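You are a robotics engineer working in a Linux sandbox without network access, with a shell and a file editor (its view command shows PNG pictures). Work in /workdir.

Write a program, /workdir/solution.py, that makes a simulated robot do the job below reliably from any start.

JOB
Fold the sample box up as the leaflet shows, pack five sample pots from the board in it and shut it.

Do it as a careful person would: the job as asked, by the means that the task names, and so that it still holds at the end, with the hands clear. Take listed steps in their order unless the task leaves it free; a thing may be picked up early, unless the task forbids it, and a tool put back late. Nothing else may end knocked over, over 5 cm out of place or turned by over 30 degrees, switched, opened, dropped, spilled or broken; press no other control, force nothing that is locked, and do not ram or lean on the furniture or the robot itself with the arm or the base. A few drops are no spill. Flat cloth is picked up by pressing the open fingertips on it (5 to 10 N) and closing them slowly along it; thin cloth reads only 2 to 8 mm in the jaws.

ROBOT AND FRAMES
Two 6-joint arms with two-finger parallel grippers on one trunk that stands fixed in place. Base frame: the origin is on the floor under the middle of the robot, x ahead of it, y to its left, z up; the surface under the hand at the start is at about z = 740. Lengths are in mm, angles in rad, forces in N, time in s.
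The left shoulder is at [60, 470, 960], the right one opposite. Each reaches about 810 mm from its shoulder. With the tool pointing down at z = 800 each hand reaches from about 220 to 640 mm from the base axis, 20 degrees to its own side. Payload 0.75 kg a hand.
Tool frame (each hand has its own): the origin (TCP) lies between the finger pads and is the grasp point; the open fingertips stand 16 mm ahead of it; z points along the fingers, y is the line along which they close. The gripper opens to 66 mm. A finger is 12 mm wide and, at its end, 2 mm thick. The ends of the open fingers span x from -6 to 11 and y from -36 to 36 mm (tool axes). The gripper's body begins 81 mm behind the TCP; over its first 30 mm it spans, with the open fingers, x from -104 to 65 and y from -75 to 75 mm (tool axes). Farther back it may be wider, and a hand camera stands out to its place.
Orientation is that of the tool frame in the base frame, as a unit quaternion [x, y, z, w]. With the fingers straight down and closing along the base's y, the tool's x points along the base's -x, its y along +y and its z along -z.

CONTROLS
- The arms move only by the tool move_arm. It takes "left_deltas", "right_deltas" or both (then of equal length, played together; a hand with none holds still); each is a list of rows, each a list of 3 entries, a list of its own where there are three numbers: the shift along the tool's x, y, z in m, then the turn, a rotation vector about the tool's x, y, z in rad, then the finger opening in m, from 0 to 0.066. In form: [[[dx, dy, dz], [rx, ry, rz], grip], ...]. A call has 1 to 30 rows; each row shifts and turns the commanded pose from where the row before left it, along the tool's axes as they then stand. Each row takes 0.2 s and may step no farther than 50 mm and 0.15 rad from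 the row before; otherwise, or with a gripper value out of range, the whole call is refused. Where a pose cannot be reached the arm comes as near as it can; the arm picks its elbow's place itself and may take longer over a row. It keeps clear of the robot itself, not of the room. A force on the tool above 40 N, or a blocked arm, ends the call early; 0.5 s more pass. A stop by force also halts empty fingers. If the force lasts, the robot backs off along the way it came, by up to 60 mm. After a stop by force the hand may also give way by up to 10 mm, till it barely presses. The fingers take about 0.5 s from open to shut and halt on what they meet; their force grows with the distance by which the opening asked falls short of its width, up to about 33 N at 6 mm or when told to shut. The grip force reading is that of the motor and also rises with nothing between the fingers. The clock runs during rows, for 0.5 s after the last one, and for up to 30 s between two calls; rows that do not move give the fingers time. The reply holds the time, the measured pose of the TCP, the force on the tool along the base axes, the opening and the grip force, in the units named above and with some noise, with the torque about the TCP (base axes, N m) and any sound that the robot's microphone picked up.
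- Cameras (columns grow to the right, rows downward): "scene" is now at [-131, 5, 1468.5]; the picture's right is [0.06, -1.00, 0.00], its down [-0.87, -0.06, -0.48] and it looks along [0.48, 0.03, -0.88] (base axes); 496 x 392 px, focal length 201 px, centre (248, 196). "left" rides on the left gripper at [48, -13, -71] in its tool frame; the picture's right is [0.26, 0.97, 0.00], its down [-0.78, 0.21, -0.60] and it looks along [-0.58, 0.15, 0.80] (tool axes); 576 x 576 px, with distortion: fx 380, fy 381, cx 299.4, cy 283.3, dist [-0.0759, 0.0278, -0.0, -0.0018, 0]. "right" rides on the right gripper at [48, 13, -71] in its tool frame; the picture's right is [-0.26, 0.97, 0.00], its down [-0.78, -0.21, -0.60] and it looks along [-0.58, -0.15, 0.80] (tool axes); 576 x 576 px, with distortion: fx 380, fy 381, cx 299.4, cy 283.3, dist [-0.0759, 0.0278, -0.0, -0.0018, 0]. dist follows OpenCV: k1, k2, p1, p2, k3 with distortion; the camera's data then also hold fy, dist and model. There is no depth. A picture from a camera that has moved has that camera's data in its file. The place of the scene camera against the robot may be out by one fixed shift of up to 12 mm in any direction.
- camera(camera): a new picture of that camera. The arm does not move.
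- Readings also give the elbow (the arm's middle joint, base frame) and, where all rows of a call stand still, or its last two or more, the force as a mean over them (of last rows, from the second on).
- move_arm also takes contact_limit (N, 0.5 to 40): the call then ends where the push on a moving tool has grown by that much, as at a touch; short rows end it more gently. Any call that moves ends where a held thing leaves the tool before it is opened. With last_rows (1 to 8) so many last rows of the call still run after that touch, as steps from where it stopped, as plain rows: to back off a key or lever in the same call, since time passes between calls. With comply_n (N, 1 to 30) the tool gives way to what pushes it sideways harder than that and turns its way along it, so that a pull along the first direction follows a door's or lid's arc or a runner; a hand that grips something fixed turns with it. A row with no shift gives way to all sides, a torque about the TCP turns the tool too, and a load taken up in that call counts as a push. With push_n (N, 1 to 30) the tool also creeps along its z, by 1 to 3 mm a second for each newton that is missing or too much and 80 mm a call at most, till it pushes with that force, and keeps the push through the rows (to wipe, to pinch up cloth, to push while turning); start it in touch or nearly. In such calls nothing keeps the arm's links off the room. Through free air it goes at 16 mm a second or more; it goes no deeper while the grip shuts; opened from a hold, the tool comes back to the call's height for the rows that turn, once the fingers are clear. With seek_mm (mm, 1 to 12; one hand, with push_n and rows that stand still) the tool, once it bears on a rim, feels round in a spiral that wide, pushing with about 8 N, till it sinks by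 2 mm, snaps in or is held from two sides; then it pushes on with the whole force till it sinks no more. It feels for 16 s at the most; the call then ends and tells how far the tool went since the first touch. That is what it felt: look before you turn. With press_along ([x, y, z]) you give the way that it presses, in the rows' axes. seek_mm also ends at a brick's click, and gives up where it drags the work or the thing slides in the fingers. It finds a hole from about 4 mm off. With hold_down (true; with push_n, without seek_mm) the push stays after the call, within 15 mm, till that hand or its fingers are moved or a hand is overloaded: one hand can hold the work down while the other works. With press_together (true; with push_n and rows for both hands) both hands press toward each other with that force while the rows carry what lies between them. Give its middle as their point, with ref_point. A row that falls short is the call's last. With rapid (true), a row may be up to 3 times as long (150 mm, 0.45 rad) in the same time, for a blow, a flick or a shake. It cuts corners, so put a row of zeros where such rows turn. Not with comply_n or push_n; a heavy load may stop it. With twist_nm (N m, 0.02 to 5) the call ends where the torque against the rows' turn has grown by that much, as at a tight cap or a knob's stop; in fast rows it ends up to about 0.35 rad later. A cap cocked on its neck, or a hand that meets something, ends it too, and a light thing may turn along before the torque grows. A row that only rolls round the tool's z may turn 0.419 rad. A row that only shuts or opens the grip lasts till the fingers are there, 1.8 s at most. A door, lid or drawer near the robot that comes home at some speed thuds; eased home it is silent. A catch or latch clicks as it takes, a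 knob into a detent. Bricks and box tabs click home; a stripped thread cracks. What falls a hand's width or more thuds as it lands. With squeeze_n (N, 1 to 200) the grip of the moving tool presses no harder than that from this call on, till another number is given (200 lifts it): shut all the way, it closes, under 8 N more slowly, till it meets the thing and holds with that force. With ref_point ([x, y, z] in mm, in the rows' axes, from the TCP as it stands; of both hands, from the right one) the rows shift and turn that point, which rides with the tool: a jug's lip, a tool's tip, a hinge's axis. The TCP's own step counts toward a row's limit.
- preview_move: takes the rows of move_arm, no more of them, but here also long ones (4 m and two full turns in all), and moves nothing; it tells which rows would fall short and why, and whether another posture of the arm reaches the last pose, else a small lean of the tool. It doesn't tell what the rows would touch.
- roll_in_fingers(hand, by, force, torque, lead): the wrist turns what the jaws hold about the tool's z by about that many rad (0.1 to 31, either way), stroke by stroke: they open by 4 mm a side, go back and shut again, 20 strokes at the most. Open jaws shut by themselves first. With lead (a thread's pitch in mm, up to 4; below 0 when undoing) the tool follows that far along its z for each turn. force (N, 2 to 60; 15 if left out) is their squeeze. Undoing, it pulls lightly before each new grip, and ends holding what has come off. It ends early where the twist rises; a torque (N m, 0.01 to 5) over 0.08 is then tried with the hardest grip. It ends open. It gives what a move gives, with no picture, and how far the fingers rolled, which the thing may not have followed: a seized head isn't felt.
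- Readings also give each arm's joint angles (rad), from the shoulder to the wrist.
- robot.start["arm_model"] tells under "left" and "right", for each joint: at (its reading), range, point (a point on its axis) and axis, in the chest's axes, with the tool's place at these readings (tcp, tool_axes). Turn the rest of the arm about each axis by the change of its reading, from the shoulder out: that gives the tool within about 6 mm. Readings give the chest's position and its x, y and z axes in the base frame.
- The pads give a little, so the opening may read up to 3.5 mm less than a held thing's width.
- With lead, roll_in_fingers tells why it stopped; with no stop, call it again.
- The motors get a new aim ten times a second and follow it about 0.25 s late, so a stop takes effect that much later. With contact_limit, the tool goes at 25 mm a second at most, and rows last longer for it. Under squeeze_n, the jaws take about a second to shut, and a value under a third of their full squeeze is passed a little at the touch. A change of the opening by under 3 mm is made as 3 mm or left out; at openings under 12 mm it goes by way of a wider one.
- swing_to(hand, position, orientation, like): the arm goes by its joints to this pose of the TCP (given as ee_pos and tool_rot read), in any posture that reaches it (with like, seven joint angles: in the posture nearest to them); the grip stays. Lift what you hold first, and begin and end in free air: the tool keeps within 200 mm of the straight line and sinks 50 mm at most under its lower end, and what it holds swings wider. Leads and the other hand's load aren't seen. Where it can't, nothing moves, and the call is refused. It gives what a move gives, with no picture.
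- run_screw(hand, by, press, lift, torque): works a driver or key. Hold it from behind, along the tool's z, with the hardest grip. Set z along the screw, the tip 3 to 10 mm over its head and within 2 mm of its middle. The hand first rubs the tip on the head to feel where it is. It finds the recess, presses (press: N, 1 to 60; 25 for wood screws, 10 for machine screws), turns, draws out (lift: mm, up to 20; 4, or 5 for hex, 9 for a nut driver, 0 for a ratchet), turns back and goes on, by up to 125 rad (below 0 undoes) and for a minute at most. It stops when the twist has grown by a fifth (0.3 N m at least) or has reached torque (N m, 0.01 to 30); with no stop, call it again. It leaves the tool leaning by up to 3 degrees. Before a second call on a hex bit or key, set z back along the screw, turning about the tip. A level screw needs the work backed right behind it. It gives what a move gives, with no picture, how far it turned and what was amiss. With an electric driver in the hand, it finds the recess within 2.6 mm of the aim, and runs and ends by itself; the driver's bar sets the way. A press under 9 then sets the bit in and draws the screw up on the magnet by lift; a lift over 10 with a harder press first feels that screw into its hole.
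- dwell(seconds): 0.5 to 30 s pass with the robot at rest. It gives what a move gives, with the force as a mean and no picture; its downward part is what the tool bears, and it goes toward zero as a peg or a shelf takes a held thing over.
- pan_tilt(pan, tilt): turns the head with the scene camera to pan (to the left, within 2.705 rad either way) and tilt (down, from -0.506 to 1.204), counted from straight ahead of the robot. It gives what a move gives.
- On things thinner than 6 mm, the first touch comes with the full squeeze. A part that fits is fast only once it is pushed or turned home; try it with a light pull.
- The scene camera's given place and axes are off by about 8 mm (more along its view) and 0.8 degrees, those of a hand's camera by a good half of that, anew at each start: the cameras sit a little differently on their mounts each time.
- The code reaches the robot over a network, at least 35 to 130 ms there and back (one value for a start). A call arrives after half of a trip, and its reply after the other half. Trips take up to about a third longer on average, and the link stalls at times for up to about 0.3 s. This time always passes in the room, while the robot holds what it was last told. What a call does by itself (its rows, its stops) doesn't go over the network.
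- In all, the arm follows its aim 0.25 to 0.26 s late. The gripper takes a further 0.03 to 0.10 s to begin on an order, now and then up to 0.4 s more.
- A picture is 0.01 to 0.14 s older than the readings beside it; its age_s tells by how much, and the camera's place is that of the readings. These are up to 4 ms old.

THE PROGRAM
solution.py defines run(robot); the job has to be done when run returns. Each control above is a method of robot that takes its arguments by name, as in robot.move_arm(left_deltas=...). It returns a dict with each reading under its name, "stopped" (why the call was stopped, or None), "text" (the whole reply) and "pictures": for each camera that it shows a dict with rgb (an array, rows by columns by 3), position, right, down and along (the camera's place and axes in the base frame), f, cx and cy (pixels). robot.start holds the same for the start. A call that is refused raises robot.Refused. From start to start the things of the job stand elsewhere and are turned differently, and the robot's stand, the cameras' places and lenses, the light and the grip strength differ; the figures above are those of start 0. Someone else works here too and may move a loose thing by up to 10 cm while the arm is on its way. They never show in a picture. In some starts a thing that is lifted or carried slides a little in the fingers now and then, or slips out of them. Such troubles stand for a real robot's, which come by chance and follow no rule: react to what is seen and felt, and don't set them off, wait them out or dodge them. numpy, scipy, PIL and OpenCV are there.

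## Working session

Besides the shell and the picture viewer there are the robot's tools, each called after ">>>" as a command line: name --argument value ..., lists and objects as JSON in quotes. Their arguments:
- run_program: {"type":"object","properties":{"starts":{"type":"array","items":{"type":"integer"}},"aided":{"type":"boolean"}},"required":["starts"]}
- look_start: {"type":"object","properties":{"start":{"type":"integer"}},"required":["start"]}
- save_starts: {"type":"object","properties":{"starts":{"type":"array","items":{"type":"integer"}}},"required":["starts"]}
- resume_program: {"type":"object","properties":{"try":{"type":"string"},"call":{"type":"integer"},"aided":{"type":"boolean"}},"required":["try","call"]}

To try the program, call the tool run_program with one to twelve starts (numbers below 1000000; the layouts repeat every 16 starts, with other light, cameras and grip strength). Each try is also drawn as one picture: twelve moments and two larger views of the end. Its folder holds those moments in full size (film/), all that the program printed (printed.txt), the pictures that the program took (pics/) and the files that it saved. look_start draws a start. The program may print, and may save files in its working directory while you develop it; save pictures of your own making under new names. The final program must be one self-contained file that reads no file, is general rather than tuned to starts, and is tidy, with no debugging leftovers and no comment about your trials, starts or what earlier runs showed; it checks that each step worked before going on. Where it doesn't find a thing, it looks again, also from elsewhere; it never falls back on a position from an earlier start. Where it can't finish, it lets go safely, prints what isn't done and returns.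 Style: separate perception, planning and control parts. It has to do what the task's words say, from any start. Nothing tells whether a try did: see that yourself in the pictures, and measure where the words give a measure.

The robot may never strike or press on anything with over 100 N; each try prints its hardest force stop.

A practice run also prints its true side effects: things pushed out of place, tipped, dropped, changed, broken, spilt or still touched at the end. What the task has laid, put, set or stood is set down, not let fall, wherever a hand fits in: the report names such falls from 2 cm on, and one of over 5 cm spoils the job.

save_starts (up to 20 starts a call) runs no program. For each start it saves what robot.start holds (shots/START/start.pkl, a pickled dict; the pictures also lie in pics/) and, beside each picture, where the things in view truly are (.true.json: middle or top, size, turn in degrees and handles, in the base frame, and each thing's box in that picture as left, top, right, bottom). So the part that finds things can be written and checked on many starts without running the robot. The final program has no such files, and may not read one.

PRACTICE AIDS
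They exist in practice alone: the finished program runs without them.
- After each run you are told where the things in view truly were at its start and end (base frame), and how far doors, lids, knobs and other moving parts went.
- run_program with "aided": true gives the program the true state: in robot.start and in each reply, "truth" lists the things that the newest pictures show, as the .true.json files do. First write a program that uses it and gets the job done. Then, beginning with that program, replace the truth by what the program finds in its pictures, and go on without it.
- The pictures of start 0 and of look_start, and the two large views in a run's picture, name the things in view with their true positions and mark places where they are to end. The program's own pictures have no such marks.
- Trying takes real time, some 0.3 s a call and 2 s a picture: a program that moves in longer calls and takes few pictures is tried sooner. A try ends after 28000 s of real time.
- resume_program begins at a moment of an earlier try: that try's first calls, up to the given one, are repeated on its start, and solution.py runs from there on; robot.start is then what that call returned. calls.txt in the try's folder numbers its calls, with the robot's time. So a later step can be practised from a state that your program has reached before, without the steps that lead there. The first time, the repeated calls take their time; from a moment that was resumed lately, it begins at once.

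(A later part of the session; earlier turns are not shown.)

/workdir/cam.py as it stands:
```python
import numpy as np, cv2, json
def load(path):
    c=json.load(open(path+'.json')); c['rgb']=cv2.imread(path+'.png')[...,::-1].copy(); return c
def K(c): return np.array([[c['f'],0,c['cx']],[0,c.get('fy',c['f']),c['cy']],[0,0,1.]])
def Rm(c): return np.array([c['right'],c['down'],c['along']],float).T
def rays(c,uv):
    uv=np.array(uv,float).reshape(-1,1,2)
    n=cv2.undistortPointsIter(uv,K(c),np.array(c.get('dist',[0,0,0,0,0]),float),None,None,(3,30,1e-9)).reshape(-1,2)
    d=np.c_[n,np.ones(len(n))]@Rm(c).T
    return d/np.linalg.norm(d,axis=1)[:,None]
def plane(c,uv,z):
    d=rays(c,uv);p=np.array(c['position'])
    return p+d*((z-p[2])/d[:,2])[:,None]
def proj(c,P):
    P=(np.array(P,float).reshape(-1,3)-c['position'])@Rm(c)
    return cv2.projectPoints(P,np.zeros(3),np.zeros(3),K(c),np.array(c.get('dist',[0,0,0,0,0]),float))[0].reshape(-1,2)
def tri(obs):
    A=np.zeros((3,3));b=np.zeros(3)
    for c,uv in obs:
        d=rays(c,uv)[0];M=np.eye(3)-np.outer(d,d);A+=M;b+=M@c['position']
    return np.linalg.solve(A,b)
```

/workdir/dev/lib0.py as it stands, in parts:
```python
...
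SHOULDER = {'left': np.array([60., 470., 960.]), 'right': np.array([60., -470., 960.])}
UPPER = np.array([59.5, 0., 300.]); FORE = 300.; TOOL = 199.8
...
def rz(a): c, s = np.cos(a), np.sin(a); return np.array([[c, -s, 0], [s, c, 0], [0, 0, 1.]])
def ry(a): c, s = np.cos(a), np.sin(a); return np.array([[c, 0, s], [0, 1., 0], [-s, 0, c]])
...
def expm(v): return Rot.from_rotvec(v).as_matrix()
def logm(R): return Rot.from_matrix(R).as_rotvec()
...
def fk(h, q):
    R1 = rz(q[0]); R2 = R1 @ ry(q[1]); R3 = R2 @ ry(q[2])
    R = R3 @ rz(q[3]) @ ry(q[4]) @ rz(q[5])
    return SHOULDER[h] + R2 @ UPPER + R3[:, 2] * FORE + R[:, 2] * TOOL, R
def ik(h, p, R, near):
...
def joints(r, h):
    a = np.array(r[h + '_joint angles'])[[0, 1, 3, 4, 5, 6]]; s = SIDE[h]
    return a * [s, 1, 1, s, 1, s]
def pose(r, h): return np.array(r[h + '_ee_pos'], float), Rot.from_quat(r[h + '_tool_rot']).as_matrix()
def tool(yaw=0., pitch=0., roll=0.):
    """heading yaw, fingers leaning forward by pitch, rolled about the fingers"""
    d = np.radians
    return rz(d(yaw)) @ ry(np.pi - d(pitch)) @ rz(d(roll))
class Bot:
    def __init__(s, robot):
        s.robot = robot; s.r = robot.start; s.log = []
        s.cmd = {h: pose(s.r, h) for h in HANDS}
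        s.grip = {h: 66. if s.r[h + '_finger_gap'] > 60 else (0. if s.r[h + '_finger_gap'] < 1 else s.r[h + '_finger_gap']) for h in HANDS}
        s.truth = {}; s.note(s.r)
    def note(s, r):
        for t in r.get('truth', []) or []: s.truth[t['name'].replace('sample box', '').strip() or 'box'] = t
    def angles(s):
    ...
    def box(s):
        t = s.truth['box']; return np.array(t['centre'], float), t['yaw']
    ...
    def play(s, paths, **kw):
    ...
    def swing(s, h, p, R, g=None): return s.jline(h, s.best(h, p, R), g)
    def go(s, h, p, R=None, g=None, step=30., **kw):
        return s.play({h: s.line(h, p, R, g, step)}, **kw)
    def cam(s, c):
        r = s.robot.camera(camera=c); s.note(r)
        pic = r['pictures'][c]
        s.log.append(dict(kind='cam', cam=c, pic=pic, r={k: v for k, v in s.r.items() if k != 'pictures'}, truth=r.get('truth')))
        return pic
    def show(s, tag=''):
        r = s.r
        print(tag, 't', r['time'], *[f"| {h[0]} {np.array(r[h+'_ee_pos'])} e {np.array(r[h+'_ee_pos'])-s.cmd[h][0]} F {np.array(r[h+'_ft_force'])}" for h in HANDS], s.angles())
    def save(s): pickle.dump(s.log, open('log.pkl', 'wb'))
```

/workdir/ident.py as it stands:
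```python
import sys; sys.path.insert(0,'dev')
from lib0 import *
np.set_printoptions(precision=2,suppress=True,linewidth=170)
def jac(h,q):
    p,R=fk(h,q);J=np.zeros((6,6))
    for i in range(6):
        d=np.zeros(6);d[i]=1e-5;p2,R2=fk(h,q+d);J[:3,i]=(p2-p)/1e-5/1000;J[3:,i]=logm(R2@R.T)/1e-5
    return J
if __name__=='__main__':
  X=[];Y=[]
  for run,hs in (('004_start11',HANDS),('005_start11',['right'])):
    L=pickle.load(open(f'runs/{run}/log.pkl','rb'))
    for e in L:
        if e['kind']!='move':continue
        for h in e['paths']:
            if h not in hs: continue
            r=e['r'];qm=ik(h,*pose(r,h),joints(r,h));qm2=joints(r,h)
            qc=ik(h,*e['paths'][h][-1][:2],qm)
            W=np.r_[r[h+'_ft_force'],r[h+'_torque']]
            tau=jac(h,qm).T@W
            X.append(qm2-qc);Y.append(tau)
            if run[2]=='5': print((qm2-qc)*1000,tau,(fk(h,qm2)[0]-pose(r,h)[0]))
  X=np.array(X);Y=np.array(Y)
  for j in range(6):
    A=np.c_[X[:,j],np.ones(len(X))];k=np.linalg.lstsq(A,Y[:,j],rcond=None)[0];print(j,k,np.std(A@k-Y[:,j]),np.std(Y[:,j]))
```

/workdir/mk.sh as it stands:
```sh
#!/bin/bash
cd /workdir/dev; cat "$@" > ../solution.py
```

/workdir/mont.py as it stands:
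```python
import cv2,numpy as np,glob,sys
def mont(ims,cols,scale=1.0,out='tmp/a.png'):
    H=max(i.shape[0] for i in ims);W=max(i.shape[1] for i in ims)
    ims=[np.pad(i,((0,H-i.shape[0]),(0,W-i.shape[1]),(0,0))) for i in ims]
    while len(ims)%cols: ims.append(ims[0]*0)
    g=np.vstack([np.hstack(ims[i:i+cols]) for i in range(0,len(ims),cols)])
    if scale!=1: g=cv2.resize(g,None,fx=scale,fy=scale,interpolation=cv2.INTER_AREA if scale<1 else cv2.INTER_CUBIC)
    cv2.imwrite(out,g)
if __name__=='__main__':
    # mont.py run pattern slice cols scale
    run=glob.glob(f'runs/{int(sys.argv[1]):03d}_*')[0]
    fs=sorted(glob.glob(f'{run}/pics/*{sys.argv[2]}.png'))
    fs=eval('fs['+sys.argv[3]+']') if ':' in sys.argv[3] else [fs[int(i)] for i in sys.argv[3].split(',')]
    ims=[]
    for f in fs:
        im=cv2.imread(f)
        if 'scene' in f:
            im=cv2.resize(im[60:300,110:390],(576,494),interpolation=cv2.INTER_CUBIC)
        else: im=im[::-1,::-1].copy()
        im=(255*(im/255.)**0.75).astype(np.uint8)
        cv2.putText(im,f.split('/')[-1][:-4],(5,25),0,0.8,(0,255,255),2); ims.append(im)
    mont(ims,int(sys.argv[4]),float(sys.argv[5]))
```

>>> run_program --starts '[11]' --aided true

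```text
start 11: the program crashed; ended at 86 s after 72 calls; force stops 30, the hardest at 69 N; side effects: none; picture: runs/007_start11/film.png
truly, at the start (base frame, mm): sample box middle [327.0, 128.0, 741.0], turned -80.0 degrees; sample pot middle [309.0, -106.0, 761.0], turned 85.0 degrees; sample box inside top [329.0, 129.0, 743.0], turned -80.0 degrees; sample pot middle [311.0, -197.0, 761.0], turned 68.0 degrees; sample pot middle [235.0, -159.0, 761.0], turned 102.0 degrees; sample pot middle [387.0, -235.0, 761.0], turned 34.0 degrees; sample pot middle [385.0, -144.0, 761.0], turned 51.0 degrees; sample box right side middle [349.0, 4.0, 741.0], turned to 0.0 degrees (shut 90.0, open 0.0); sample box right back ear middle [446.0, 22.0, 741.0], turned to 0.0 degrees (shut 90.0, open 0.0); sample box right front ear middle [251.0, -13.0, 741.0], turned to -0.0 degrees (shut 90.0, open 0.0); sample box back wall middle [424.0, 146.0, 741.0], turned to -0.0 degrees (shut 90.0, open 0.0); sample box front wall middle [230.0, 111.0, 741.0], turned to -0.0 degrees (shut 90.0, open 0.0); sample box right lid wing middle [540.0, 49.0, 741.0], turned to 0.0 degrees (shut 90.0, open 0.0); board middle [329.0, -161.0, 744.0], turned 64.0 degrees; sample box lid middle [516.0, 162.0, 741.0], turned to 0.0 degrees (shut 90.0, open 0.0); sample box left side middle [305.0, 253.0, 741.0], turned to 0.0 degrees (shut 90.0, open 0.0)
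truly, at the end (base frame, mm): sample box middle [327.0, 128.0, 741.0], turned -80.0 degrees; sample pot middle [309.0, -106.0, 761.0], turned 85.0 degrees; sample box inside top [329.0, 129.0, 743.0], turned -80.0 degrees; sample pot middle [311.0, -197.0, 761.0], turned 68.0 degrees; sample pot middle [235.0, -159.0, 761.0], turned 102.0 degrees; sample pot middle [387.0, -235.0, 761.0], turned 34.0 degrees; sample pot middle [385.0, -144.0, 761.0], turned 51.0 degrees; sample box left side middle [305.0, 253.0, 741.0], turned to 0.0 degrees (shut 90.0, open 0.0); sample box left back ear middle [401.0, 270.0, 741.0], turned to 0.0 degrees (shut 90.0, open 0.0); sample box left front ear middle [206.0, 235.0, 741.0], turned to -0.0 degrees (shut 90.0, open 0.0); board middle [329.0, -161.0, 744.0], turned 64.0 degrees; sample box back wall middle [424.0, 146.0, 741.0], turned to -0.0 degrees (shut 90.0, open 0.0); sample box front wall middle [230.0, 111.0, 741.0], turned to -0.0 degrees (shut 90.0, open 0.0); sample box left lid wing middle [499.0, 277.0, 741.0], turned to 0.0 degrees (shut 90.0, open 0.0); sample box lid middle [516.0, 162.0, 741.0], turned to 0.0 degrees (shut 90.0, open 0.0); sample box right front ear middle [251.0, -13.0, 741.0], turned to -0.0 degrees (shut 90.0, open 0.0)
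truly, parts that move: sample box right side turns from 90 (shut) to 0 (open) degrees: 0 at the start, 0 to 0 on the way, 0 at the end; sample box right back ear turns from 90 (shut) to 0 (open) degrees: 0 at the start, 0 to 0 on the way, 0 at the end; sample box right front ear turns from 90 (shut) to 0 (open) degrees: -0 at the start, -0 to -0 on the way, -0 at the end; sample box back wall turns from 90 (shut) to 0 (open) degrees: -0 at the start, -0 to -0 on the way, -0 at the end; sample box front wall turns from 90 (shut) to 0 (open) degrees: -0 at the start, -0 to -0 on the way, -0 at the end; sample box right lid wing turns from 90 (shut) to 0 (open) degrees: 0 at the start, 0 to 0 on the way, 0 at the end; sample box lid turns from 90 (shut) to 0 (open) degrees: 0 at the start, 0 to 0 on the way, 0 at the end; sample box left side turns from 90 (shut) to 0 (open) degrees: 0 at the start, 0 to 0 on the way, 0 at the end
N (the readings are from after the stop); the commanded pose is now the measured one
STOP stopped in row 3 (right hand): the force on the tool passed its limit at 49 N (the readings are from after the stop); the commanded pose is now the measured one
STOP stopped in row 3 (right hand): the force on the tool passed its limit at 53 N (the readings are from after the stop); the commanded pose is now the measured one
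STOP stopped in row 3 (right hand): the force on the tool passed its limit at 64 N (the readings are from after the stop); the commanded pose is now the measured one
STOP stopped in row 2 (right hand): the force on the tool passed its limit at 47 N (the readings are from after the stop); the commanded pose is now the measured one
STOP stopped in row 3 (right hand): the force on the tool passed its limit at 51 N (the readings are from after the stop); the commanded pose is now the measured one
STOP stopped in row 2 (right hand): the force on the tool passed its limit at 56 N (the readings are from after the stop); the commanded pose is now the measured one
STOP stopped in row 3 (right hand): the force on the tool passed its limit at 49 N (the readings are from after the stop); the commanded pose is now the measured one
STOP stopped in row 2 (right hand): the force on the tool passed its limit at 57 N (the readings are from after the stop); the commanded pose is now the measured one
STOP stopped in row 2 (right hand): the force on the tool passed its limit at 46 N (the readings are from after the stop); the commanded pose is now the measured one
STOP stopped in row 3 (right hand): the force on the tool passed its limit at 56 N (the readings are from after the stop); the commanded pose is now the measured one
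Traceback (most recent call last):
  File "solution.py", line 113, in run
    b.play({h:b.swing(h,p+[0,0,200],R,0)})
              ~~~~~~~^^^^^^^^^^^^^^^^^^^
  File "solution.py", line 93, in swing
    def swing(s, h, p, R, g=None): return s.jline(h, s.best(h, p, R), g)
                                                     ~~~~~~^^^^^^^^^
  File "solution.py", line 83, in best
    if q[4] < 0: q = np.array([q[0], q[1], q[2], wrap(q[3] + np.pi), -q[4], wrap(q[5] + np.pi)])
       ~^^^
TypeError: 'NoneType' object is not subscriptable
```

```bash
cd /workdir; cat > ident2.py <<'EOF'
from ident import *
L=pickle.load(open('runs/007_start11/log.pkl','rb'))
np.set_printoptions(precision=2,suppress=True,linewidth=200)
for e in L:
    if e['kind']!='move':continue
    for h in e['paths']:
        r=e['r'];qm=joints(r,h)
        if r['stopped']: continue
        qc=ik(h,*e['paths'][h][-1][:2],qm)
        W=np.r_[r.get(h+'_mean force',r[h+'_ft_force']),r[h+'_torque']]
        print(h[0],e.get('tag',''),((qm-qc)*1000).round().astype(int),jac(h,qm).T@W,W[:3].round(1),np.array(r[h+'_ee_pos'])[2])
print(L[25]['r']['text'][:400])
EOF
python3 ident2.py
```

```text
l  [ 13  -9  11 -16   2  17] [-0.06  0.13 -0.81 -0.   -0.53  0.02] [ 2.9 -1.1 -0.2] 955.6
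l  [ 11 -18   1 -21   8  22] [-0.01 -0.53 -0.84  0.1  -0.22  0.05] [ 1.4 -0.3  1.5] 841.5
l free [  6 -13  14 -25  -6  23] [ 0.03  0.02  0.87  0.    0.41 -0.01] [-2.6  0.8  0.6] 834.9
l free [  2 -16  12 -23  -5  19] [-0.08  0.17  1.14 -0.11  0.53 -0.02] [-3.2  0.4  0.5] 833.0
l free [  4   4   3 -13  -3  18] [ 0.    0.12 -0.98  0.06 -0.56  0.03] [ 3.2 -0.8 -1.5] 832.2
l free [  3   3   1 -21   1  18] [-0.02  0.08 -1.11  0.07 -0.63  0.06] [ 3.5 -1.  -1.5] 835.2
l free [ -1   6  -5 -17   9  15] [ 0.01  0.12 -1.03  0.05 -0.58  0.06] [ 3.3 -1.  -1.6] 837.5
l free [  0   3  -1 -17   2  10] [ 0.04  0.04 -1.18  0.03 -0.65  0.02] [ 3.5 -1.3 -1.5] 840.4
l free [ -4 -11   6 -26  -2  15] [-0.05  0.18  1.02 -0.01  0.48  0.01] [-2.6  0.9  0.3] 840.4
l free [ -3 -10   6 -28  -4  11] [-0.14  0.22  1.04 -0.08  0.47 -0.01] [-2.8  0.4  0.1] 837.3
l free [  1  -5   1 -23   3  15] [ 0.1   0.24  0.66  0.01  0.22 -0.01] [-1.4  0.8 -0.5] 837.3
l free [  2   0  -4 -18   6  18] [ 0.07 -0.03 -0.66  0.07 -0.28  0.02] [ 2.  -0.4 -0.3] 837.4
l free [  2   5  -2 -15   2  14] [ 0.09  0.15 -1.15  0.08 -0.68  0.02] [ 3.8 -1.  -1.9] 836.3
l free [  1   3  -1 -22   3  15] [ 0.11  0.18 -1.04  0.14 -0.61  0.06] [ 3.6 -0.8 -1.8] 837.9
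l free [ -4  -7   9 -24  -3  10] [-0.05  0.33  0.57 -0.03  0.14 -0.01] [-1.   0.2 -1. ] 838.1
l free [  2 -14   8 -27  -1  21] [-0.1   0.24  1.06 -0.06  0.47 -0.02] [-2.7  0.5  0. ] 839.4
l free [ -6 -13  12 -21  -9  11] [ 0.06  0.14  1.07 -0.03  0.48 -0.04] [-2.8  1.1  0.4] 837.7
l free [ -6  -7   8 -20  -5  12] [ 0.    0.18  1.08 -0.05  0.49 -0.02] [-2.8  0.9  0.3] 835.7
l  [ -2  -9  -9 -24   8  24] [ 0.42 -0.44 -0.13  0.2   0.13  0.05] [0.4 1.6 2. ] 774.7
l  [  4  10  16  -3 -10  11] [-0.03  0.44  0.43 -0.1  -0.07 -0.03] [-0.1 -0.2 -1.8] 948.9
l  [ 2 11 13  3 -9  9] [-0.    0.5   0.23 -0.04 -0.26 -0.04] [ 0.6 -0.6 -1.9] 992.9
r  [-3  7 -9 -3  6  3] [-0.14 -0.06 -1.23 -0.11 -0.67  0.02] [3.8 0.8 0.5] 956.2
r  [-13 -13  -8  -5   6 -13] [ 0.15 -0.81 -0.66  0.01  0.   -0.02] [0.1 0.5 2.9] 841.2
r free [-10 -17  10 -13  -1  -8] [ 0.05  0.23  1.14 -0.07  0.49 -0.05] [-2.9 -1.1  0.1] 836.4
r free [-14 -12   7  -8   1 -10] [ 0.11  0.13  1.14 -0.05  0.57 -0.03] [-3.1 -1.   0.7] 833.3
r free [-10   2  -6  -4   8  -8] [-0.04  0.05 -1.21  0.08 -0.72  0.05] [ 3.6  1.4 -1.7] 833.9
r free [ -4   4  -8  -2  10 -10] [ 0.03  0.14 -1.12  0.04 -0.66  0.01] [ 3.6  1.3 -1.8] 836.3
r free [ -4   6 -13  -1  16  -4] [ 0.06  0.06 -1.16  0.1  -0.64  0.05] [ 3.5  1.4 -1.4] 839.2
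r free [-2  7 -8 -1  4 -2] [ 0.02  0.08 -1.21 -0.03 -0.7   0.01] [ 3.8  1.  -1.7] 840.9
r free [ -8 -11   4  -7  -4 -11] [ 0.01  0.21  1.14 -0.04  0.54 -0.03] [-2.9 -0.9  0.3] 841.1
r free [-10  -8  -4  -5   6 -11] [ 0.07  0.22  1.19 -0.03  0.55 -0.06] [-3.  -1.   0.3] 839.0
r free [-5 -3 -9 -4 10 -3] [-0.14 -0.03  0.12 -0.01  0.17  0.03] [-0.2 -0.5  0.6] 839.0
r free [  0   2 -14  -2  11  -3] [ 0.02 -0.19 -0.6   0.01 -0.16 -0.01] [1.5 0.5 0.5] 838.8
r free [ -2  10 -10  -3   4  -4] [ 0.11 -0.   -1.28  0.09 -0.7   0.02] [ 3.7  1.6 -1.4] 836.6
r free [-1  8 -8 -1  5 -1] [ 0.12  0.07 -1.14  0.11 -0.61  0.03] [ 3.4  1.5 -1.4] 838.2
r free [-5 -2  2 -6 -1 -5] [ 0.05  0.13  0.32 -0.07  0.06 -0.04] [-0.7 -0.2 -0.5] 837.8
r free [ -5 -12   7  -4  -3  -3] [-0.08  0.29  1.19 -0.05  0.52  0.01] [-2.8 -1.2 -0. ] 838.6
r free [ -8 -10   8  -3  -6  -8] [-0.03  0.16  1.18 -0.09  0.57 -0.06] [-3.1 -1.3  0.6] 837.3
r free [ -9 -13   9  -5  -4  -9] [-0.04  0.21  1.2  -0.06  0.52 -0.02] [-3.  -1.3  0.2] 836.9
r  [ -1 -20   0  -5   4  -1] [ 0.23 -0.54 -0.52  0.04 -0.07 -0.03] [0.5 0.9 1.7] 776.5
r  [-4  5 12 -3 -1 -4] [-0.01  0.42  0.43  0.07 -0.11  0.05] [-0.1  0.1 -1.9] 951.4
r  [ 0 13 13 -5 -9 -3] [-0.01  0.68  0.49 -0.03 -0.19  0.  ] [ 0.5  0.3 -2.5] 992.3
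time: 32.0
left_ee_pos: [332.5, 377.9, 756.3]
left_tool_rot: [0.165, 0.986, -0.001, 0.01]
left_ft_force: [-0.9, 0.1, 6.3]
left_mean force: [-15.07, 7.67, 44.41]
left_torque: [0.05, -0.02, -0.05]
left_finger_gap: 0.0
left_grip_force: 0.0
left_joint angles: [0.326, 0.323, 0.0, 2.365, -0.002, 0.433, -0.003]
left_elbow: [203.9, 420.9, 1225.9]
right_ee_pos: [470.3, -361.0, 969.5]
right_tool_rot: [-0.00
```

```bash
cd /workdir; python3 - <<'EOF'
s=open('dev/lib0.py').read()
s=s.replace("class Bot:","""KP = np.array([60., 270., 200., 20., 80., 20.])
def jac(h, q):
    R1 = rz(q[0]); R2 = R1 @ ry(q[1]); R3 = R2 @ ry(q[2]); R4 = R3 @ rz(q[3]); R5 = R4 @ ry(q[4])
    el = SHOULDER[h] + R2 @ UPPER; w = el + R3[:, 2] * FORE; tip = w + R5[:, 2] * (TOOL + 16)
    ax = [R1[:, 2], R1[:, 1], R1[:, 1], R3[:, 2], R4[:, 1], R5[:, 2]]; at = [SHOULDER[h], SHOULDER[h], el, w, w, w]
    return np.array([np.cross(a, tip - o) for a, o in zip(ax, at)]).T
def pressed(h, p, R, F, near):
    q = ik(h, p, R, near)
    return fk(h, q + jac(h, q).T @ np.array(F, float) / 1000 / KP)
class Bot:""")
s=s.replace("    def cam(s, c):","""    def sync(s, h, p, R):
        r = s.robot.swing_to(hand=h, position=[float(v) for v in p], orientation=[float(v) for v in Rot.from_matrix(R).as_quat()])
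        s.r = r; s.cmd[h] = (np.array(p, float), R); return r
    def settle(s, h, p, R=None, n=3, gain=0.8):
        R = s.cmd[h][1] if R is None else R
        for i in range(n):
            pm, Rm = pose(s.r, h)
            if np.linalg.norm(pm - p) < 1.2: break
            s.go(h, s.cmd[h][0] + gain * (p - pm))
    def cam(s, c):""")
open('dev/lib0.py','w').write(s)
EOF
cat > dev/e2.py <<'EOF'
def run(robot):
    b=Bot(robot)
    try:
        bc,by=b.box(); B=rz(np.radians(by)); bc[2]=740
        W=lambda x,y,z: bc+B@[x,y,z]
        tcp=lambda tip,R: tip-R[:,2]*16
        Rr=tool(65,25); Rl=tool(by,40,-90)
        b.play({'left':b.swing('left',tcp(W(-170,0,120),Rl),Rl,0),'right':b.swing('right',tcp(W(40,0,120),Rr),Rr,0)})
        r=b.sync('right',tcp(W(40,0,80),Rr),Rr); print(r['text'][:100]); b.show()
        b.sync('left',tcp(W(-170,0,80),Rl),Rl); b.show()
        b.go('right',tcp(W(40,0,20),Rr)); b.show()
        b.go('right',tcp(W(40,0,0),Rr),step=5); b.show()
        p,R=pose(b.r,'right')
        b.go('right',*pressed('right',tcp(W(40,0,3),Rr),Rr,[0,0,-14],joints(b.r,'right')),step=5); b.show('hold')
        b.cam('scene'); print(b.box())
        b.go('left',tcp(W(-170,0,30),Rl)); b.show()
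        for z in (10,5,2,0,-2,-4):
            b.go('left',tcp(W(-170,0,z),Rl)); b.show(f'down {z}')
        b.cam('left'); b.cam('scene')
        for x in (-160,-155,-150,-146,-142,-138):
            b.go('left',tcp(W(x,0,-4),Rl)); b.show(f'in {x}')
        b.cam('left'); b.cam('scene')
        for x,z in ((-138,-2),(-138,4),(-138,10),(-135,16),(-130,22),(-122,28),(-112,32),(-102,34)):
            b.go('left',tcp(W(x,0,z),Rl)); b.show(f'up {x} {z}')
        b.cam('left'); b.cam('scene');b.show()
        b.go('left',tcp(W(-170,0,40),Rl)); b.show('back')
        b.cam('scene');b.show(); print(b.box())
    finally: b.save()
EOF
./mk.sh lib0.py e2.py
```

```text
(no output)
```

>>> run_program --starts '[11]' --aided true

```text
start 11: the program ran to its end; ended at 31 s after 36 calls; force stops 12, the hardest at 55 N; side effects: none; picture: runs/008_start11/film.png
truly, at the start (base frame, mm): sample box middle [327.0, 128.0, 741.0], turned -80.0 degrees; sample pot middle [309.0, -106.0, 761.0], turned 85.0 degrees; sample box inside top [329.0, 129.0, 743.0], turned -80.0 degrees; sample pot middle [311.0, -197.0, 761.0], turned 68.0 degrees; sample pot middle [235.0, -159.0, 761.0], turned 102.0 degrees; sample pot middle [387.0, -235.0, 761.0], turned 34.0 degrees; sample pot middle [385.0, -144.0, 761.0], turned 51.0 degrees; sample box right side middle [349.0, 4.0, 741.0], turned to 0.0 degrees (shut 90.0, open 0.0); sample box right back ear middle [446.0, 22.0, 741.0], turned to 0.0 degrees (shut 90.0, open 0.0); sample box right front ear middle [251.0, -13.0, 741.0], turned to -0.0 degrees (shut 90.0, open 0.0); sample box back wall middle [424.0, 146.0, 741.0], turned to -0.0 degrees (shut 90.0, open 0.0); sample box front wall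 middle [230.0, 111.0, 741.0], turned to -0.0 degrees (shut 90.0, open 0.0); sample box right lid wing middle [540.0, 49.0, 741.0], turned to 0.0 degrees (shut 90.0, open 0.0); board middle [329.0, -161.0, 744.0], turned 64.0 degrees; sample box lid middle [516.0, 162.0, 741.0], turned to 0.0 degrees (shut 90.0, open 0.0); sample box left side middle [305.0, 253.0, 741.0], turned to 0.0 degrees (shut 90.0, open 0.0)
truly, at the end (base frame, mm): sample box middle [329.0, 131.0, 742.0], turned -80.0 degrees; sample pot middle [309.0, -106.0, 761.0], turned 85.0 degrees; sample box inside top [331.0, 131.0, 743.0], turned -80.0 degrees; sample pot middle [311.0, -197.0, 761.0], turned 68.0 degrees; sample pot middle [235.0, -159.0, 761.0], turned 102.0 degrees; sample pot middle [387.0, -235.0, 761.0], turned 34.0 degrees; sample pot middle [385.0, -144.0, 761.0], turned 51.0 degrees; sample box left side middle [307.0, 255.0, 742.0], turned to -0.0 degrees (shut 90.0, open 0.0); sample box right side middle [351.0, 7.0, 742.0], turned to 0.0 degrees (shut 90.0, open 0.0); sample box front wall middle [232.0, 114.0, 742.0], turned to 0.0 degrees (shut 90.0, open 0.0); sample box back wall middle [427.0, 148.0, 742.0], turned to -0.0 degrees (shut 90.0, open 0.0); sample box left front ear middle [209.0, 238.0, 742.0], turned to 0.0 degrees (shut 90.0, open 0.0); sample box right front ear middle [253.0, -11.0, 742.0], turned to 0.0 degrees (shut 90.0, open 0.0); sample box left back ear middle [404.0, 272.0, 742.0], turned to 0.0 degrees (shut 90.0, open 0.0); sample box right back ear middle [448.0, 24.0, 742.0], turned to 0.0 degrees (shut 90.0, open 0.0); sample box lid middle [519.0, 165.0, 742.0], turned to 0.0 degrees (shut 90.0, open 0.0)
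truly, parts that move: sample box right side turns from 90 (shut) to 0 (open) degrees: 0 at the start, 0 to 0 on the way, 0 at the end; sample box right back ear turns from 90 (shut) to 0 (open) degrees: 0 at the start, 0 to 0 on the way, 0 at the end; sample box right front ear turns from 90 (shut) to 0 (open) degrees: -0 at the start, -0 to -0 on the way, 0 at the end; sample box back wall turns from 90 (shut) to 0 (open) degrees: -0 at the start, -0 to -0 on the way, -0 at the end; sample box front wall turns from 90 (shut) to 0 (open) degrees: -0 at the start, -0 to -0 on the way, 0 at the end; sample box right lid wing turns from 90 (shut) to 0 (open) degrees: 0 at the start, 0 to 0 on the way, 0 at the end; sample box lid turns from 90 (shut) to 0 (open) degrees: 0 at the start, 0 to 0 on the way, 0 at the end; sample box left side turns from 90 (shut) to 0 (open) degrees: 0 at the start, 0 to 0 on the way, -0 at the end
ow 2 (left hand): the force on the tool passed its limit at 48 N (the readings are from after the stop); the commanded pose is now the measured one
in -142 t 21.9 | l [292.3 307.2 759.1] e [0. 0. 0.] F [-0.9  0.9  7.8] | r [331.9  84.2 759.8] e [ 8.9 18.2 31.1] F [ 0.3  0.1 -0.6] {}
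STOP stopped in row 2 (left hand): the force on the tool passed its limit at 55 N (the readings are from after the stop); the commanded pose is now the measured one
in -138 t 22.8 | l [292.1 307.1 759.4] e [0. 0. 0.] F [-0.9 -0.6  2. ] | r [331.9  84.2 759.8] e [ 8.9 18.2 31.1] F [-0.7  0.2 -0.2] {}
STOP stopped in row 2 (left hand): the force on the tool passed its limit at 48 N (the readings are from after the stop); the commanded pose is now the measured one
up -138 -2 t 23.9 | l [292.  307.1 759.2] e [0. 0. 0.] F [-0.9  0.8  4.2] | r [331.9  84.2 759.8] e [ 8.9 18.2 31.1] F [1.  0.5 0. ] {}
STOP stopped in row 2 (left hand): the force on the tool passed its limit at 49 N (the readings are from after the stop); the commanded pose is now the measured one
up -138 4 t 25.0 | l [292.2 306.9 759.2] e [0. 0. 0.] F [-2.9  0.1  7. ] | r [331.9  84.2 759.9] e [ 8.9 18.2 31.2] F [0.  0.6 0.2] {}
up -138 10 t 25.9 | l [296.1 278.5 760.5] e [-5.2  4.5 -1.8] F [-0.7  2.1  0. ] | r [332.1  84.2 759.9] e [ 9.1 18.2 31.2] F [ 0.7 -0.4 -0.6] {}
up -135 16 t 26.7 | l [297.1 274.1 764.6] e [-4.7  3.  -3.7] F [-0.3  1.3 -4.3] | r [332.1  84.2 759.9] e [ 9.1 18.2 31.2] F [ 0.2 -0.1  0.6] {}
up -130 22 t 27.5 | l [298.3 270.4 770.1] e [-4.3  4.2 -4.2] F [-0.4  1.3 -3.6] | r [332.1  84.2 759.9] e [ 9.1 18.2 31.2] F [-0.1  0.1 -0.8] {}
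up -122 28 t 28.2 | l [299.9 261.9 775.8] e [-4.1  3.6 -4.5] F [ 0.2  0.3 -4.5] | r [332.1  84.2 759.9] e [ 9.1 18.2 31.2] F [-1.   0.2  1.2] {}
up -112 32 t 29.0 | l [300.1 251.3 779.1] e [-5.7  2.9 -5.2] F [-0.3 -0.3 -2.6] | r [332.1  84.2 759.9] e [ 9.1 18.2 31.2] F [ 0.9 -0.6  0. ] {}
up -102 34 t 29.8 | l [301.6 242.2 780.9] e [-5.9  3.6 -5.4] F [ 0.5  0.3 -3.8] | r [332.1  84.2 759.9] e [ 9.1 18.2 31.2] F [ 0.5 -0.4 -0.3] {}
 t 29.8 | l [301.6 242.2 780.9] e [-5.9  3.6 -5.4] F [ 0.5  0.3 -3.8] | r [332.1  84.2 759.9] e [ 9.1 18.2 31.2] F [ 0.5 -0.4 -0.3] {}
back t 31.1 | l [295.7 303.1 789.1] e [ 0.  -2.4 -3.2] F [ 2.6  0.3 -3.9] | r [332.1  84.2 759.9] e [ 9.1 18.2 31.2] F [ 0.6 -0.1 -0.3] {}
 t 31.1 | l [295.7 303.1 789.1] e [ 0.  -2.4 -3.2] F [ 2.6  0.3 -3.9] | r [332.1  84.2 759.9] e [ 9.1 18.2 31.2] F [ 0.6 -0.1 -0.3] {}
(array([329., 131., 742.]), -80.0)
```

```bash
cd /workdir; head -24 runs/008_start11/printed.txt | cut -c1-170; python3 mont.py 8 left 1: 4 0.8
```

```text
time: 4.7
left_ee_pos: [293.6, 306.1, 875.0]
left_tool_rot: [-0.082, 0.934, -0.347, 0.029]
left_ft_f
 t 4.7 | l [293.6 306.1 875. ] e [-2.1  0.6  2.7] F [ 3.9 -0.4 -2.1] | r [330.   80.8 829.6] e [-1.1 -1.7 -4.9] F [0.4 1.6 1.1] {}
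 t 5.7 | l [295.7 306.4 832.2] e [ 0.   0.9 -0.1] F [ 0.5 -0.1  1.8] | r [330.   80.6 829.2] e [-1.1 -1.9 -5.3] F [0.1 0.1 1. ] {}
 t 6.6 | l [295.5 306.  831.7] e [-0.2  0.5 -0.6] F [-0.5 -0.2  2. ] | r [330.1  80.4 768.6] e [-1.  -2.1 -5.9] F [-0.7 -0.9  1.7] {}
 t 8.1 | l [295.5 305.7 831.6] e [-0.2  0.2 -0.7] F [-0.2  0.6  2. ] | r [331.7  82.8 759.4] e [0.6 0.3 4.9] F [-3.2 -6.1 11.5] {}
hold t 10.1 | l [295.3 305.8 831.4] e [-0.4  0.3 -0.9] F [0.5 1.  1.8] | r [331.9  82.9 759.3] e [ 8.9 16.9 30.6] F [ 1.1  2.1 19. ] {}
(array([328., 132., 741.]), -80.0)
 t 11.1 | l [293.4 306.  782.1] e [-2.3  0.5 -0.2] F [-0.5  0.   1.8] | r [331.9  82.9 759.3] e [ 8.9 16.9 30.6] F [ 1.   2.3 18.9] {}
down 10 t 11.8 | l [291.4 306.9 761.5] e [-4.3  1.4 -0.8] F [-1.9  0.7  3.2] | r [331.9  82.8 759.3] e [ 8.9 16.8 30.6] F [ 1.6  2.4 19.4] {}
down 5 t 12.6 | l [292.  306.8 758.9] e [-3.7  1.3  1.6] F [-7.9  8.6 21.2] | r [332.   82.8 759.2] e [ 9.  16.8 30.5] F [ 0.9  2.2 18.8] {}
STOP stopped in row 1 (left hand): the force on the tool passed its limit at 41 N (the readings are from after the stop); the commanded pose is now the measured one
down 2 t 13.7 | l [291.8 307.  759. ] e [0. 0. 0.] F [-2.9  3.3  8.8] | r [332.2  83.6 759.7] e [ 9.2 17.6 31. ] F [1.8 2.9 0. ] {}
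STOP stopped in row 1 (left hand): the force on the tool passed its limit at 45 N (the readings are from after the stop); the commanded pose is now the measured one
down 0 t 14.8 | l [291.9 307.1 759. ] e [0. 0. 0.] F [-1.8  3.   7.5] | r [332.1  83.2 759.5] e [ 9.1 17.2 30.8] F [-0.6 -2.7  0.7] {}
STOP stopped in row 1 (left hand): the force on the tool passed its limit at 42 N (the readings are from after the stop); the commanded pose is now the measured one
down -2 t 15.9 | l [291.9 307.2 759. ] e [0. 0. 0.] F [-2.8  3.3  8.8] | r [332.4  83.9 759.8] e [ 9.4 17.9 31.1] F [-0.1 -0.1  0.4] {}
STOP stopped in row 1 (left hand): the force on the tool passed its limit at 47 N (the readings are from after the stop); the commanded pose is now the measured one
down -4 t 16.9 | l [291.9 307.3 759. ] e [0. 0. 0.] F [-1.5  3.2  7. ] | r [332.4  83.9 759.9] e [ 9.4 17.9 31.2] F [-0.2 -0.5  0.3] {}
STOP stopped in row 1 (left hand): the force on the tool passed its limit at 48 N (the readings are from after the stop); the commanded pose is now the measured one
in -160 t 18.0 | l [292.  307.3 759.1] e [0. 0. 0.] F [-2.1  2.1  8.4] | r [332.4  83.9 759.9] e [ 9.4 17.9 31.2] F [ 1.  -0.1  0. ] {}
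STOP stopped in row 1 (left hand): the force on the tool passed its limit at 49 N (the readings are from after the stop); the commanded pose is now the measured one
```

```bash
cd /workdir; cat > flatfit.py <<'EOF'
import sys; sys.path.insert(0,'dev')
from lib0 import *
import cam as C
half=[(0,-176),(39,-176),(39,-178.5),(72,-178.5),(72,-176),(97,-176),(97.5,-123.5),(101,-123.5),(101,-74),(103,-74),(103,-129),(140,-129),(149,-110),(149,-71),(151,-71),(151,71),(149,71),(149,106),(140,125),(103,125),(103,74),(101,74),(101,123),(97,123),(97,127),(108,132),(118,141),(128,155),(135,172),(135,240),(97,254),(97,261),(90,261),(80,300),(0,300)]
outline=half+[(-x,y) for x,y in half[::-1]][1:-1]
slots=[[(s*38,-69.5),(s*38,-65.5),(s*74,-65.5),(s*74,-69.5)][::s] for s in (1,-1)]
def samples(polys,step=4):
    P=[];N=[];I=[];k=0
    for poly in polys:
        poly=np.array(poly,float)
        for a,b in zip(poly,np.roll(poly,-1,0)):
            L=np.linalg.norm(b-a);n=int(L//step)
            if L>5:
                for i in range(n): P.append(a+(b-a)*(i+.5)/n);N.append([(b-a)[1]/L,-(b-a)[0]/L]);I.append(k)
            k+=1
    return np.array(P),np.array(N),np.array(I)
def project(c,Pc):
    z=np.maximum(Pc[:,2],1);x=Pc[:,0]/z;y=Pc[:,1]/z;r2=np.minimum(x*x+y*y,2.5)
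    k1,k2,p1,p2,_=c.get('dist',[0]*5);f=1+k1*r2+k2*r2*r2
    return np.c_[c['f']*(x*f+2*p1*x*y+p2*(r2+2*x*x))+c['cx'],c.get('fy',c['f'])*(y*f+p1*(r2+2*y*y)+2*p2*x*y)+c['cy']]
def fmask(h):
    m=np.zeros((576,576),np.uint8)
    if h=='left':
        ps=[[(0,0),(110,0),(170,320),(152,360),(0,255)],[(576,20),(560,30),(385,375),(382,420),(576,412)]]
    else:
        ps=[[(0,70),(158,375),(158,420),(0,410)],[(445,0),(385,320),(408,360),(576,260),(576,0)]]
    for p in ps: cv2.fillPoly(m,[575-np.array(p)],1)
    return cv2.dilate(m,np.ones((21,21)))
def fit(c,h,R,t,polys,ranges=(14,10,6,4,3,3)):
    """R,t: box->camera"""
    P,N,I=samples(polys);P3=np.c_[P,np.full(len(P),3.)];N3=np.c_[N,np.zeros(len(P))]
    g=np.log(cv2.GaussianBlur(c['rgb'].astype(np.float32)@np.array([.4,.6,0],np.float32),(0,0),0.8)+12)
    m=fmask(h)
    def geo(R,t):
        Pc=P3@R.T+t;uv=project(c,Pc);T=np.c_[-N3[:,1],N3[:,0],N3[:,2]]
        d=project(c,Pc+T@R.T*.5)-uv;d/=np.linalg.norm(d,axis=1)[:,None]+1e-9;n=np.c_[d[:,1],-d[:,0]]
        n*=np.sign(((project(c,Pc+N3@R.T*.5)-uv)*n).sum(1))[:,None]
        ok=(Pc[:,2]>30)&(uv>6).all(1)&(uv<569).all(1);ok[ok]&=m[uv[ok,1].astype(int),uv[ok,0].astype(int)]==0
        return Pc,uv,n,ok
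    gb=cv2.GaussianBlur(g,(0,0),2.5);gx=cv2.Sobel(gb,-1,1,0);gy=cv2.Sobel(gb,-1,0,1);gx[m>0]=0;gy[m>0]=0
    mag=np.hypot(gx,gy)+0.08;gx/=mag;gy/=mag
    best=(-1e9,)
    for az in np.radians(np.arange(-6,7,2)):
      for ax in np.radians(np.arange(-6,6.1,0.75)):
        for ay in np.radians(np.arange(-6,6.1,0.75)):
            D=expm([ax,ay,az]);Pc,uv,n,ok=geo(D@R,D@t);u=uv[ok].astype(int)
            s=-(gx[u[:,1],u[:,0]]*n[ok,0]+gy[u[:,1],u[:,0]]*n[ok,1]);s=(np.maximum(s,0)**2).sum()
            if s>best[0]: best=(s,D)
    R,t=best[1]@R,best[1]@t
    for rg in ranges:
        Pc,uv,n,ok=geo(R,t);Pc,uv,n=Pc[ok],uv[ok],n[ok]
        o=np.arange(-rg-1,rg+1.01,.5);pr=cv2.remap(g,(uv[:,:1]+n[:,:1]*o).astype(np.float32),(uv[:,1:]+n[:,1:]*o).astype(np.float32),cv2.INTER_LINEAR)
        d=-(pr[:,2:]-pr[:,:-2]);o=o[1:-1];k=np.argmax((d*np.exp(-.5*(o/rg)**2))[:,1:-1],1)+1;a=np.arange(len(k))
        den=d[a,k-1]-2*d[a,k]+d[a,k+1];off=o[k]+.5*np.clip(.5*(d[a,k-1]-d[a,k+1])/np.minimum(den,-1e-6),-1,1);w0=np.clip(d[a,k]/.05,0,1)
        J=np.zeros((len(k),6))
        for i in range(6):
            e=np.zeros(6);e[i]=1e-4 if i<3 else .05
            J[:,i]=((project(c,Pc@expm(e[:3]).T+e[3:])-uv)*n).sum(1)/e[i]
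        x=np.zeros(6)
        for it in range(8):
            res=off-J@x;w=w0/(1+(res/(rg/5))**2)
            H=J.T@(J*w[:,None]);x=np.linalg.solve(H+np.diag([1e2]*3+[1e-3]*3),J.T@(w*off))
        D=expm(x[:3]);R=D@R;t=D@t+x[3:]
    sc=((project(c,Pc+N3[ok]@R.T*.5)-project(c,Pc))*n).sum(1)*2
    return R,t,dict(res=res,w=w,I=I[ok],mm=res/sc,uv=uv,cov=np.linalg.inv(H+np.eye(6)*1e-9),P=P[ok])
def analyse(run,polys):
    L=pickle.load(open(f'runs/{run}/log.pkl','rb'));out=[]
    for e in L:
        if e['kind']!='cam' or e['cam']=='scene': continue
        c=e['pic'];h=e['cam'];T=[t for t in e['truth'] if t['name']=='sample box'][0]
        B=rz(np.radians(T['yaw']));b0=np.array(T['centre'][:2]+[740.]);Rc=C.Rm(c)
        if c['along'][2]>-0.3: continue
        R,t,info=fit(c,h,Rc.T@B,Rc.T@(b0-c['position']),polys)
        Rt=B@R.T;pt=b0-Rt@t
        out.append(dict(h=h,Rt=Rt,pt=pt,c=c,info=info,r=e['r'],R=R,t=t))
        pm,Rm=pose(e['r'],h);D=Rt@Rc.T;tip=D@(pm+Rm[:,2]*16-c['position'])+pt
        print(h[0],'rot',np.degrees(logm(D)),'cam',pt-c['position'],'tip',tip-pm-Rm[:,2]*16,'n',int(info['w'].sum()),len(info['w']),'rms %.2f'%np.median(abs(info['res'])),np.degrees(joints(e['r'],h)).round())
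    return out
if __name__=='__main__':
    out=analyse('004_start11',[outline]+slots);pickle.dump(out,open('tmp/fit4.pkl','wb'))
EOF
time python3 flatfit.py
```

```text
l rot [-4.8 -1.5  0.4] cam [-12.3   3.3   9.5] tip [-9.8 -5.   9.3] n 131 253 rms 0.60 [-48.  51.  34. -16. 114. -40.]
l rot [-1.7 -2.5  1.8] cam [-4.7  6.6 -1.5] tip [0.5 5.1 1.4] n 92 142 rms 0.37 [-32.  12. 125. -27.  36.  78.]
l rot [-3.9 -0.5 -0.8] cam [-4.9  6.8  0.8] tip [-4.3  0.2  2.6] n 139 287 rms 0.60 [-48.  19.  93.  16.  78.  54.]
l rot [-3.  -1.2  0. ] cam [-5.   6.3  1.3] tip [-3.2  1.7  4.1] n 102 208 rms 0.55 [-36.  15. 111.   0.  56.  37.]
l rot [-4.3 -0.9  0.3] cam [-13.2   5.4   0.4] tip [-11.6  -1.2   2.2] n 105 188 rms 0.43 [-53.  22.  95.  -2.  72. -10.]
l rot [-3.6 -0.9  0.3] cam [-14.8  -1.1   3.8] tip [-13.3  -6.9   3.7] n 159 311 rms 0.50 [-56.  30.  70. -11.  88. -52.]
l rot [-4.  -0.9  0.6] cam [-12.7   1.3   5.6] tip [-11.3  -5.1   6. ] n 112 203 rms 0.47 [-51.  38.  69.  -8.  84. -34.]
l rot [-2.4 -1.7  0.9] cam [-16.6  11.2  11.1] tip [-13.4   7.7  13.4] n 69 99 rms 0.20 [-44.  30.  93.   2.  59.  46.]
l rot [-3.8 -1.6  0.5] cam [-14.8   2.    1.4] tip [-12.2  -4.1   2.5] n 75 160 rms 0.69 [-46.  39.  72.  -4.  83. -16.]
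l rot [-2.5 -1.8  0.4] cam [-8.3  4.5  1.9] tip [-5.5  1.3  5.1] n 104 218 rms 0.64 [-35.   9. 119.  -4.  47.  26.]
l rot [-3.1 -0.8  0.6] cam [-9.3 -3.6  7.3] tip [-8.  -8.7  7. ] n 149 271 rms 0.44 [-43.  28.  73. -13.  90. -47.]
l rot [-3.9 -1.2  0.2] cam [-11.6   6.2   0.6] tip [-9.6 -0.2  2.3] n 115 184 rms 0.33 [-44.  25.  95.   1.  74.   8.]
l rot [-3.3 -1.4  0.5] cam [-14.5   0.6  -0.5] tip [-12.2  -4.2   1.8] n 92 195 rms 0.72 [-52.  19.  95.  -0.  70.  -6.]
l rot [-3.  -0.5  0.1] cam [-11.6  -0.5   3. ] tip [-10.7  -5.7   3.1] n 133 283 rms 0.80 [-53.  43.  48.  -7. 111. -17.]
r rot [ 0.3 -0.1 -0.2] cam [ 4.3 -4.3  3.1] tip [ 4.6 -4.   3.4] n 110 187 rms 0.37 [61. 61. 30. -0. 87. -9.]
r rot [-0.1  0.1 -0.2] cam [ 2.8 -4.8  6.5] tip [ 2.8 -5.1  6.4] n 96 148 rms 0.40 [71. 51. 56. -7. 60. 24.]
r rot [-0.9  0.1  0. ] cam [ 6.2 -0.   9.5] tip [ 6.1 -1.4  8.8] n 122 208 rms 0.47 [59. 45. 62. -0. 70. -7.]
r rot [-0.3  0.5  0.4] cam [9.6 1.5 4.7] tip [8.5 1.1 4.4] n 119 237 rms 0.65 [ 53.  57.  32.   5.  86. -45.]
r rot [-0.9  0.1 -0.3] cam [ 2.9 -1.4 12.4] tip [ 3.  -2.8 11.6] n 155 270 rms 0.48 [ 56.  30.  81.   2.  64. -18.]
r rot [ 0.6 -0.1 -0.3] cam [ 4.7 -2.1  1.1] tip [ 5.1 -1.4  1.9] n 179 306 rms 0.38 [ 61.  26.  96.  10.  45. -35.]
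r rot [-0.3 -1.1 -1.2] cam [-2.1 -1.2  8.9] tip [ 0.7 -1.2  8.2] n 141 292 rms 0.64 [ 47.  46.  55.  16.  74. -74.]
r rot [-1.3  0.4 -0.2] cam [ 4.9  0.7 13.6] tip [ 4.5 -1.2 12.2] n 143 220 rms 0.34 [63. 32. 81. -1. 56.  2.]
r rot [ 1.5 -0.5 -0.6] cam [ 1.3 -1.4 -3.8] tip [ 2.7  0.9 -2.3] n 135 226 rms 0.40 [ 63.  43.  59.   2.  75. -45.]
r rot [-1.1  0.  -0.4] cam [ 2.4  1.  11.4] tip [ 2.6 -1.  10.7] n 132 250 rms 0.59 [59. 43. 57. -1. 82. -9.]
r rot [ 0.4 -0.3 -0.3] cam [ 3.5 -0.9  1.7] tip [ 4.2 -0.3  2.2] n 152 239 rms 0.36 [ 49.  38.  76.  13.  60. -63.]
r rot [-0.2 -0.3 -0. ] cam [ 3.4 -4.3  2.7] tip [ 3.9 -4.5  2.9] n 92 140 rms 0.38 [65. 52. 52. -6. 67. 30.]
r rot [-0.5 -0.2 -0.5] cam [0.6 0.7 8.4] tip [ 1.5 -0.2  7.9] n 101 208 rms 0.69 [ 59.  52.  53.   2.  72. -40.]
r rot [-1.2 -0.2 -0.4] cam [ 0.5  0.5 12.6] tip [ 1.2 -1.1 11.3] n 127 223 rms 0.48 [ 52.  44.  59.   9.  70. -50.]
real	0m26.694s
user	0m26.601s
sys	0m0.203s
```

```bash
cd /workdir; cat > mosaic.py <<'EOF'
from flatfit import *
def mosaic(out,polys,s=3.2):
    xs=np.arange(0,165,1/s);ys=np.arange(-190,312,1/s)
    acc=0;W=0
    for o in out:
      for sg in (1,-1):
        X,Y=np.meshgrid(xs*sg,ys,indexing='ij');Pc=np.c_[X.ravel(),Y.ravel(),np.full(X.size,3.)]@o['R'].T+o['t']
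        uv=project(o['c'],Pc).astype(np.float32);u=uv[:,0].reshape(X.shape);v=uv[:,1].reshape(X.shape)
        im=cv2.remap(o['c']['rgb'],u,v,cv2.INTER_CUBIC).astype(float)
        ok=cv2.remap(1-fmask(o['h']),u,v,cv2.INTER_NEAREST).astype(np.float32);ok=cv2.GaussianBlur(cv2.erode(ok,np.ones((21,21))),(0,0),4)*ok
        d=np.linalg.norm(Pc,axis=1);cs=np.abs(Pc@o['R'][:,2])/d
        w=ok*((cs**3/d**2)**2).reshape(X.shape)*(Pc[:,2]>30).reshape(X.shape)
        acc=acc+im*w[...,None];W=W+w
    im=(255*(acc/(W[...,None]+1e-30)/255)**.7).clip(0,255).astype(np.uint8)[...,::-1].copy()
    im2=im.copy()
    for p in polys:
        p=np.array(p,float);cv2.polylines(im2,[(np.c_[(p[:,1]+190)*s,p[:,0]*s]*16).astype(np.int32)],True,(0,255,0),1,cv2.LINE_AA,4)
    cv2.imwrite('tmp/a.png',np.vstack([im,im2]))
if __name__=='__main__':
    out=pickle.load(open('tmp/fit4.pkl','rb'))
    mosaic(out,[outline]+slots)
EOF
python3 mosaic.py
```

```text
(no output)
```

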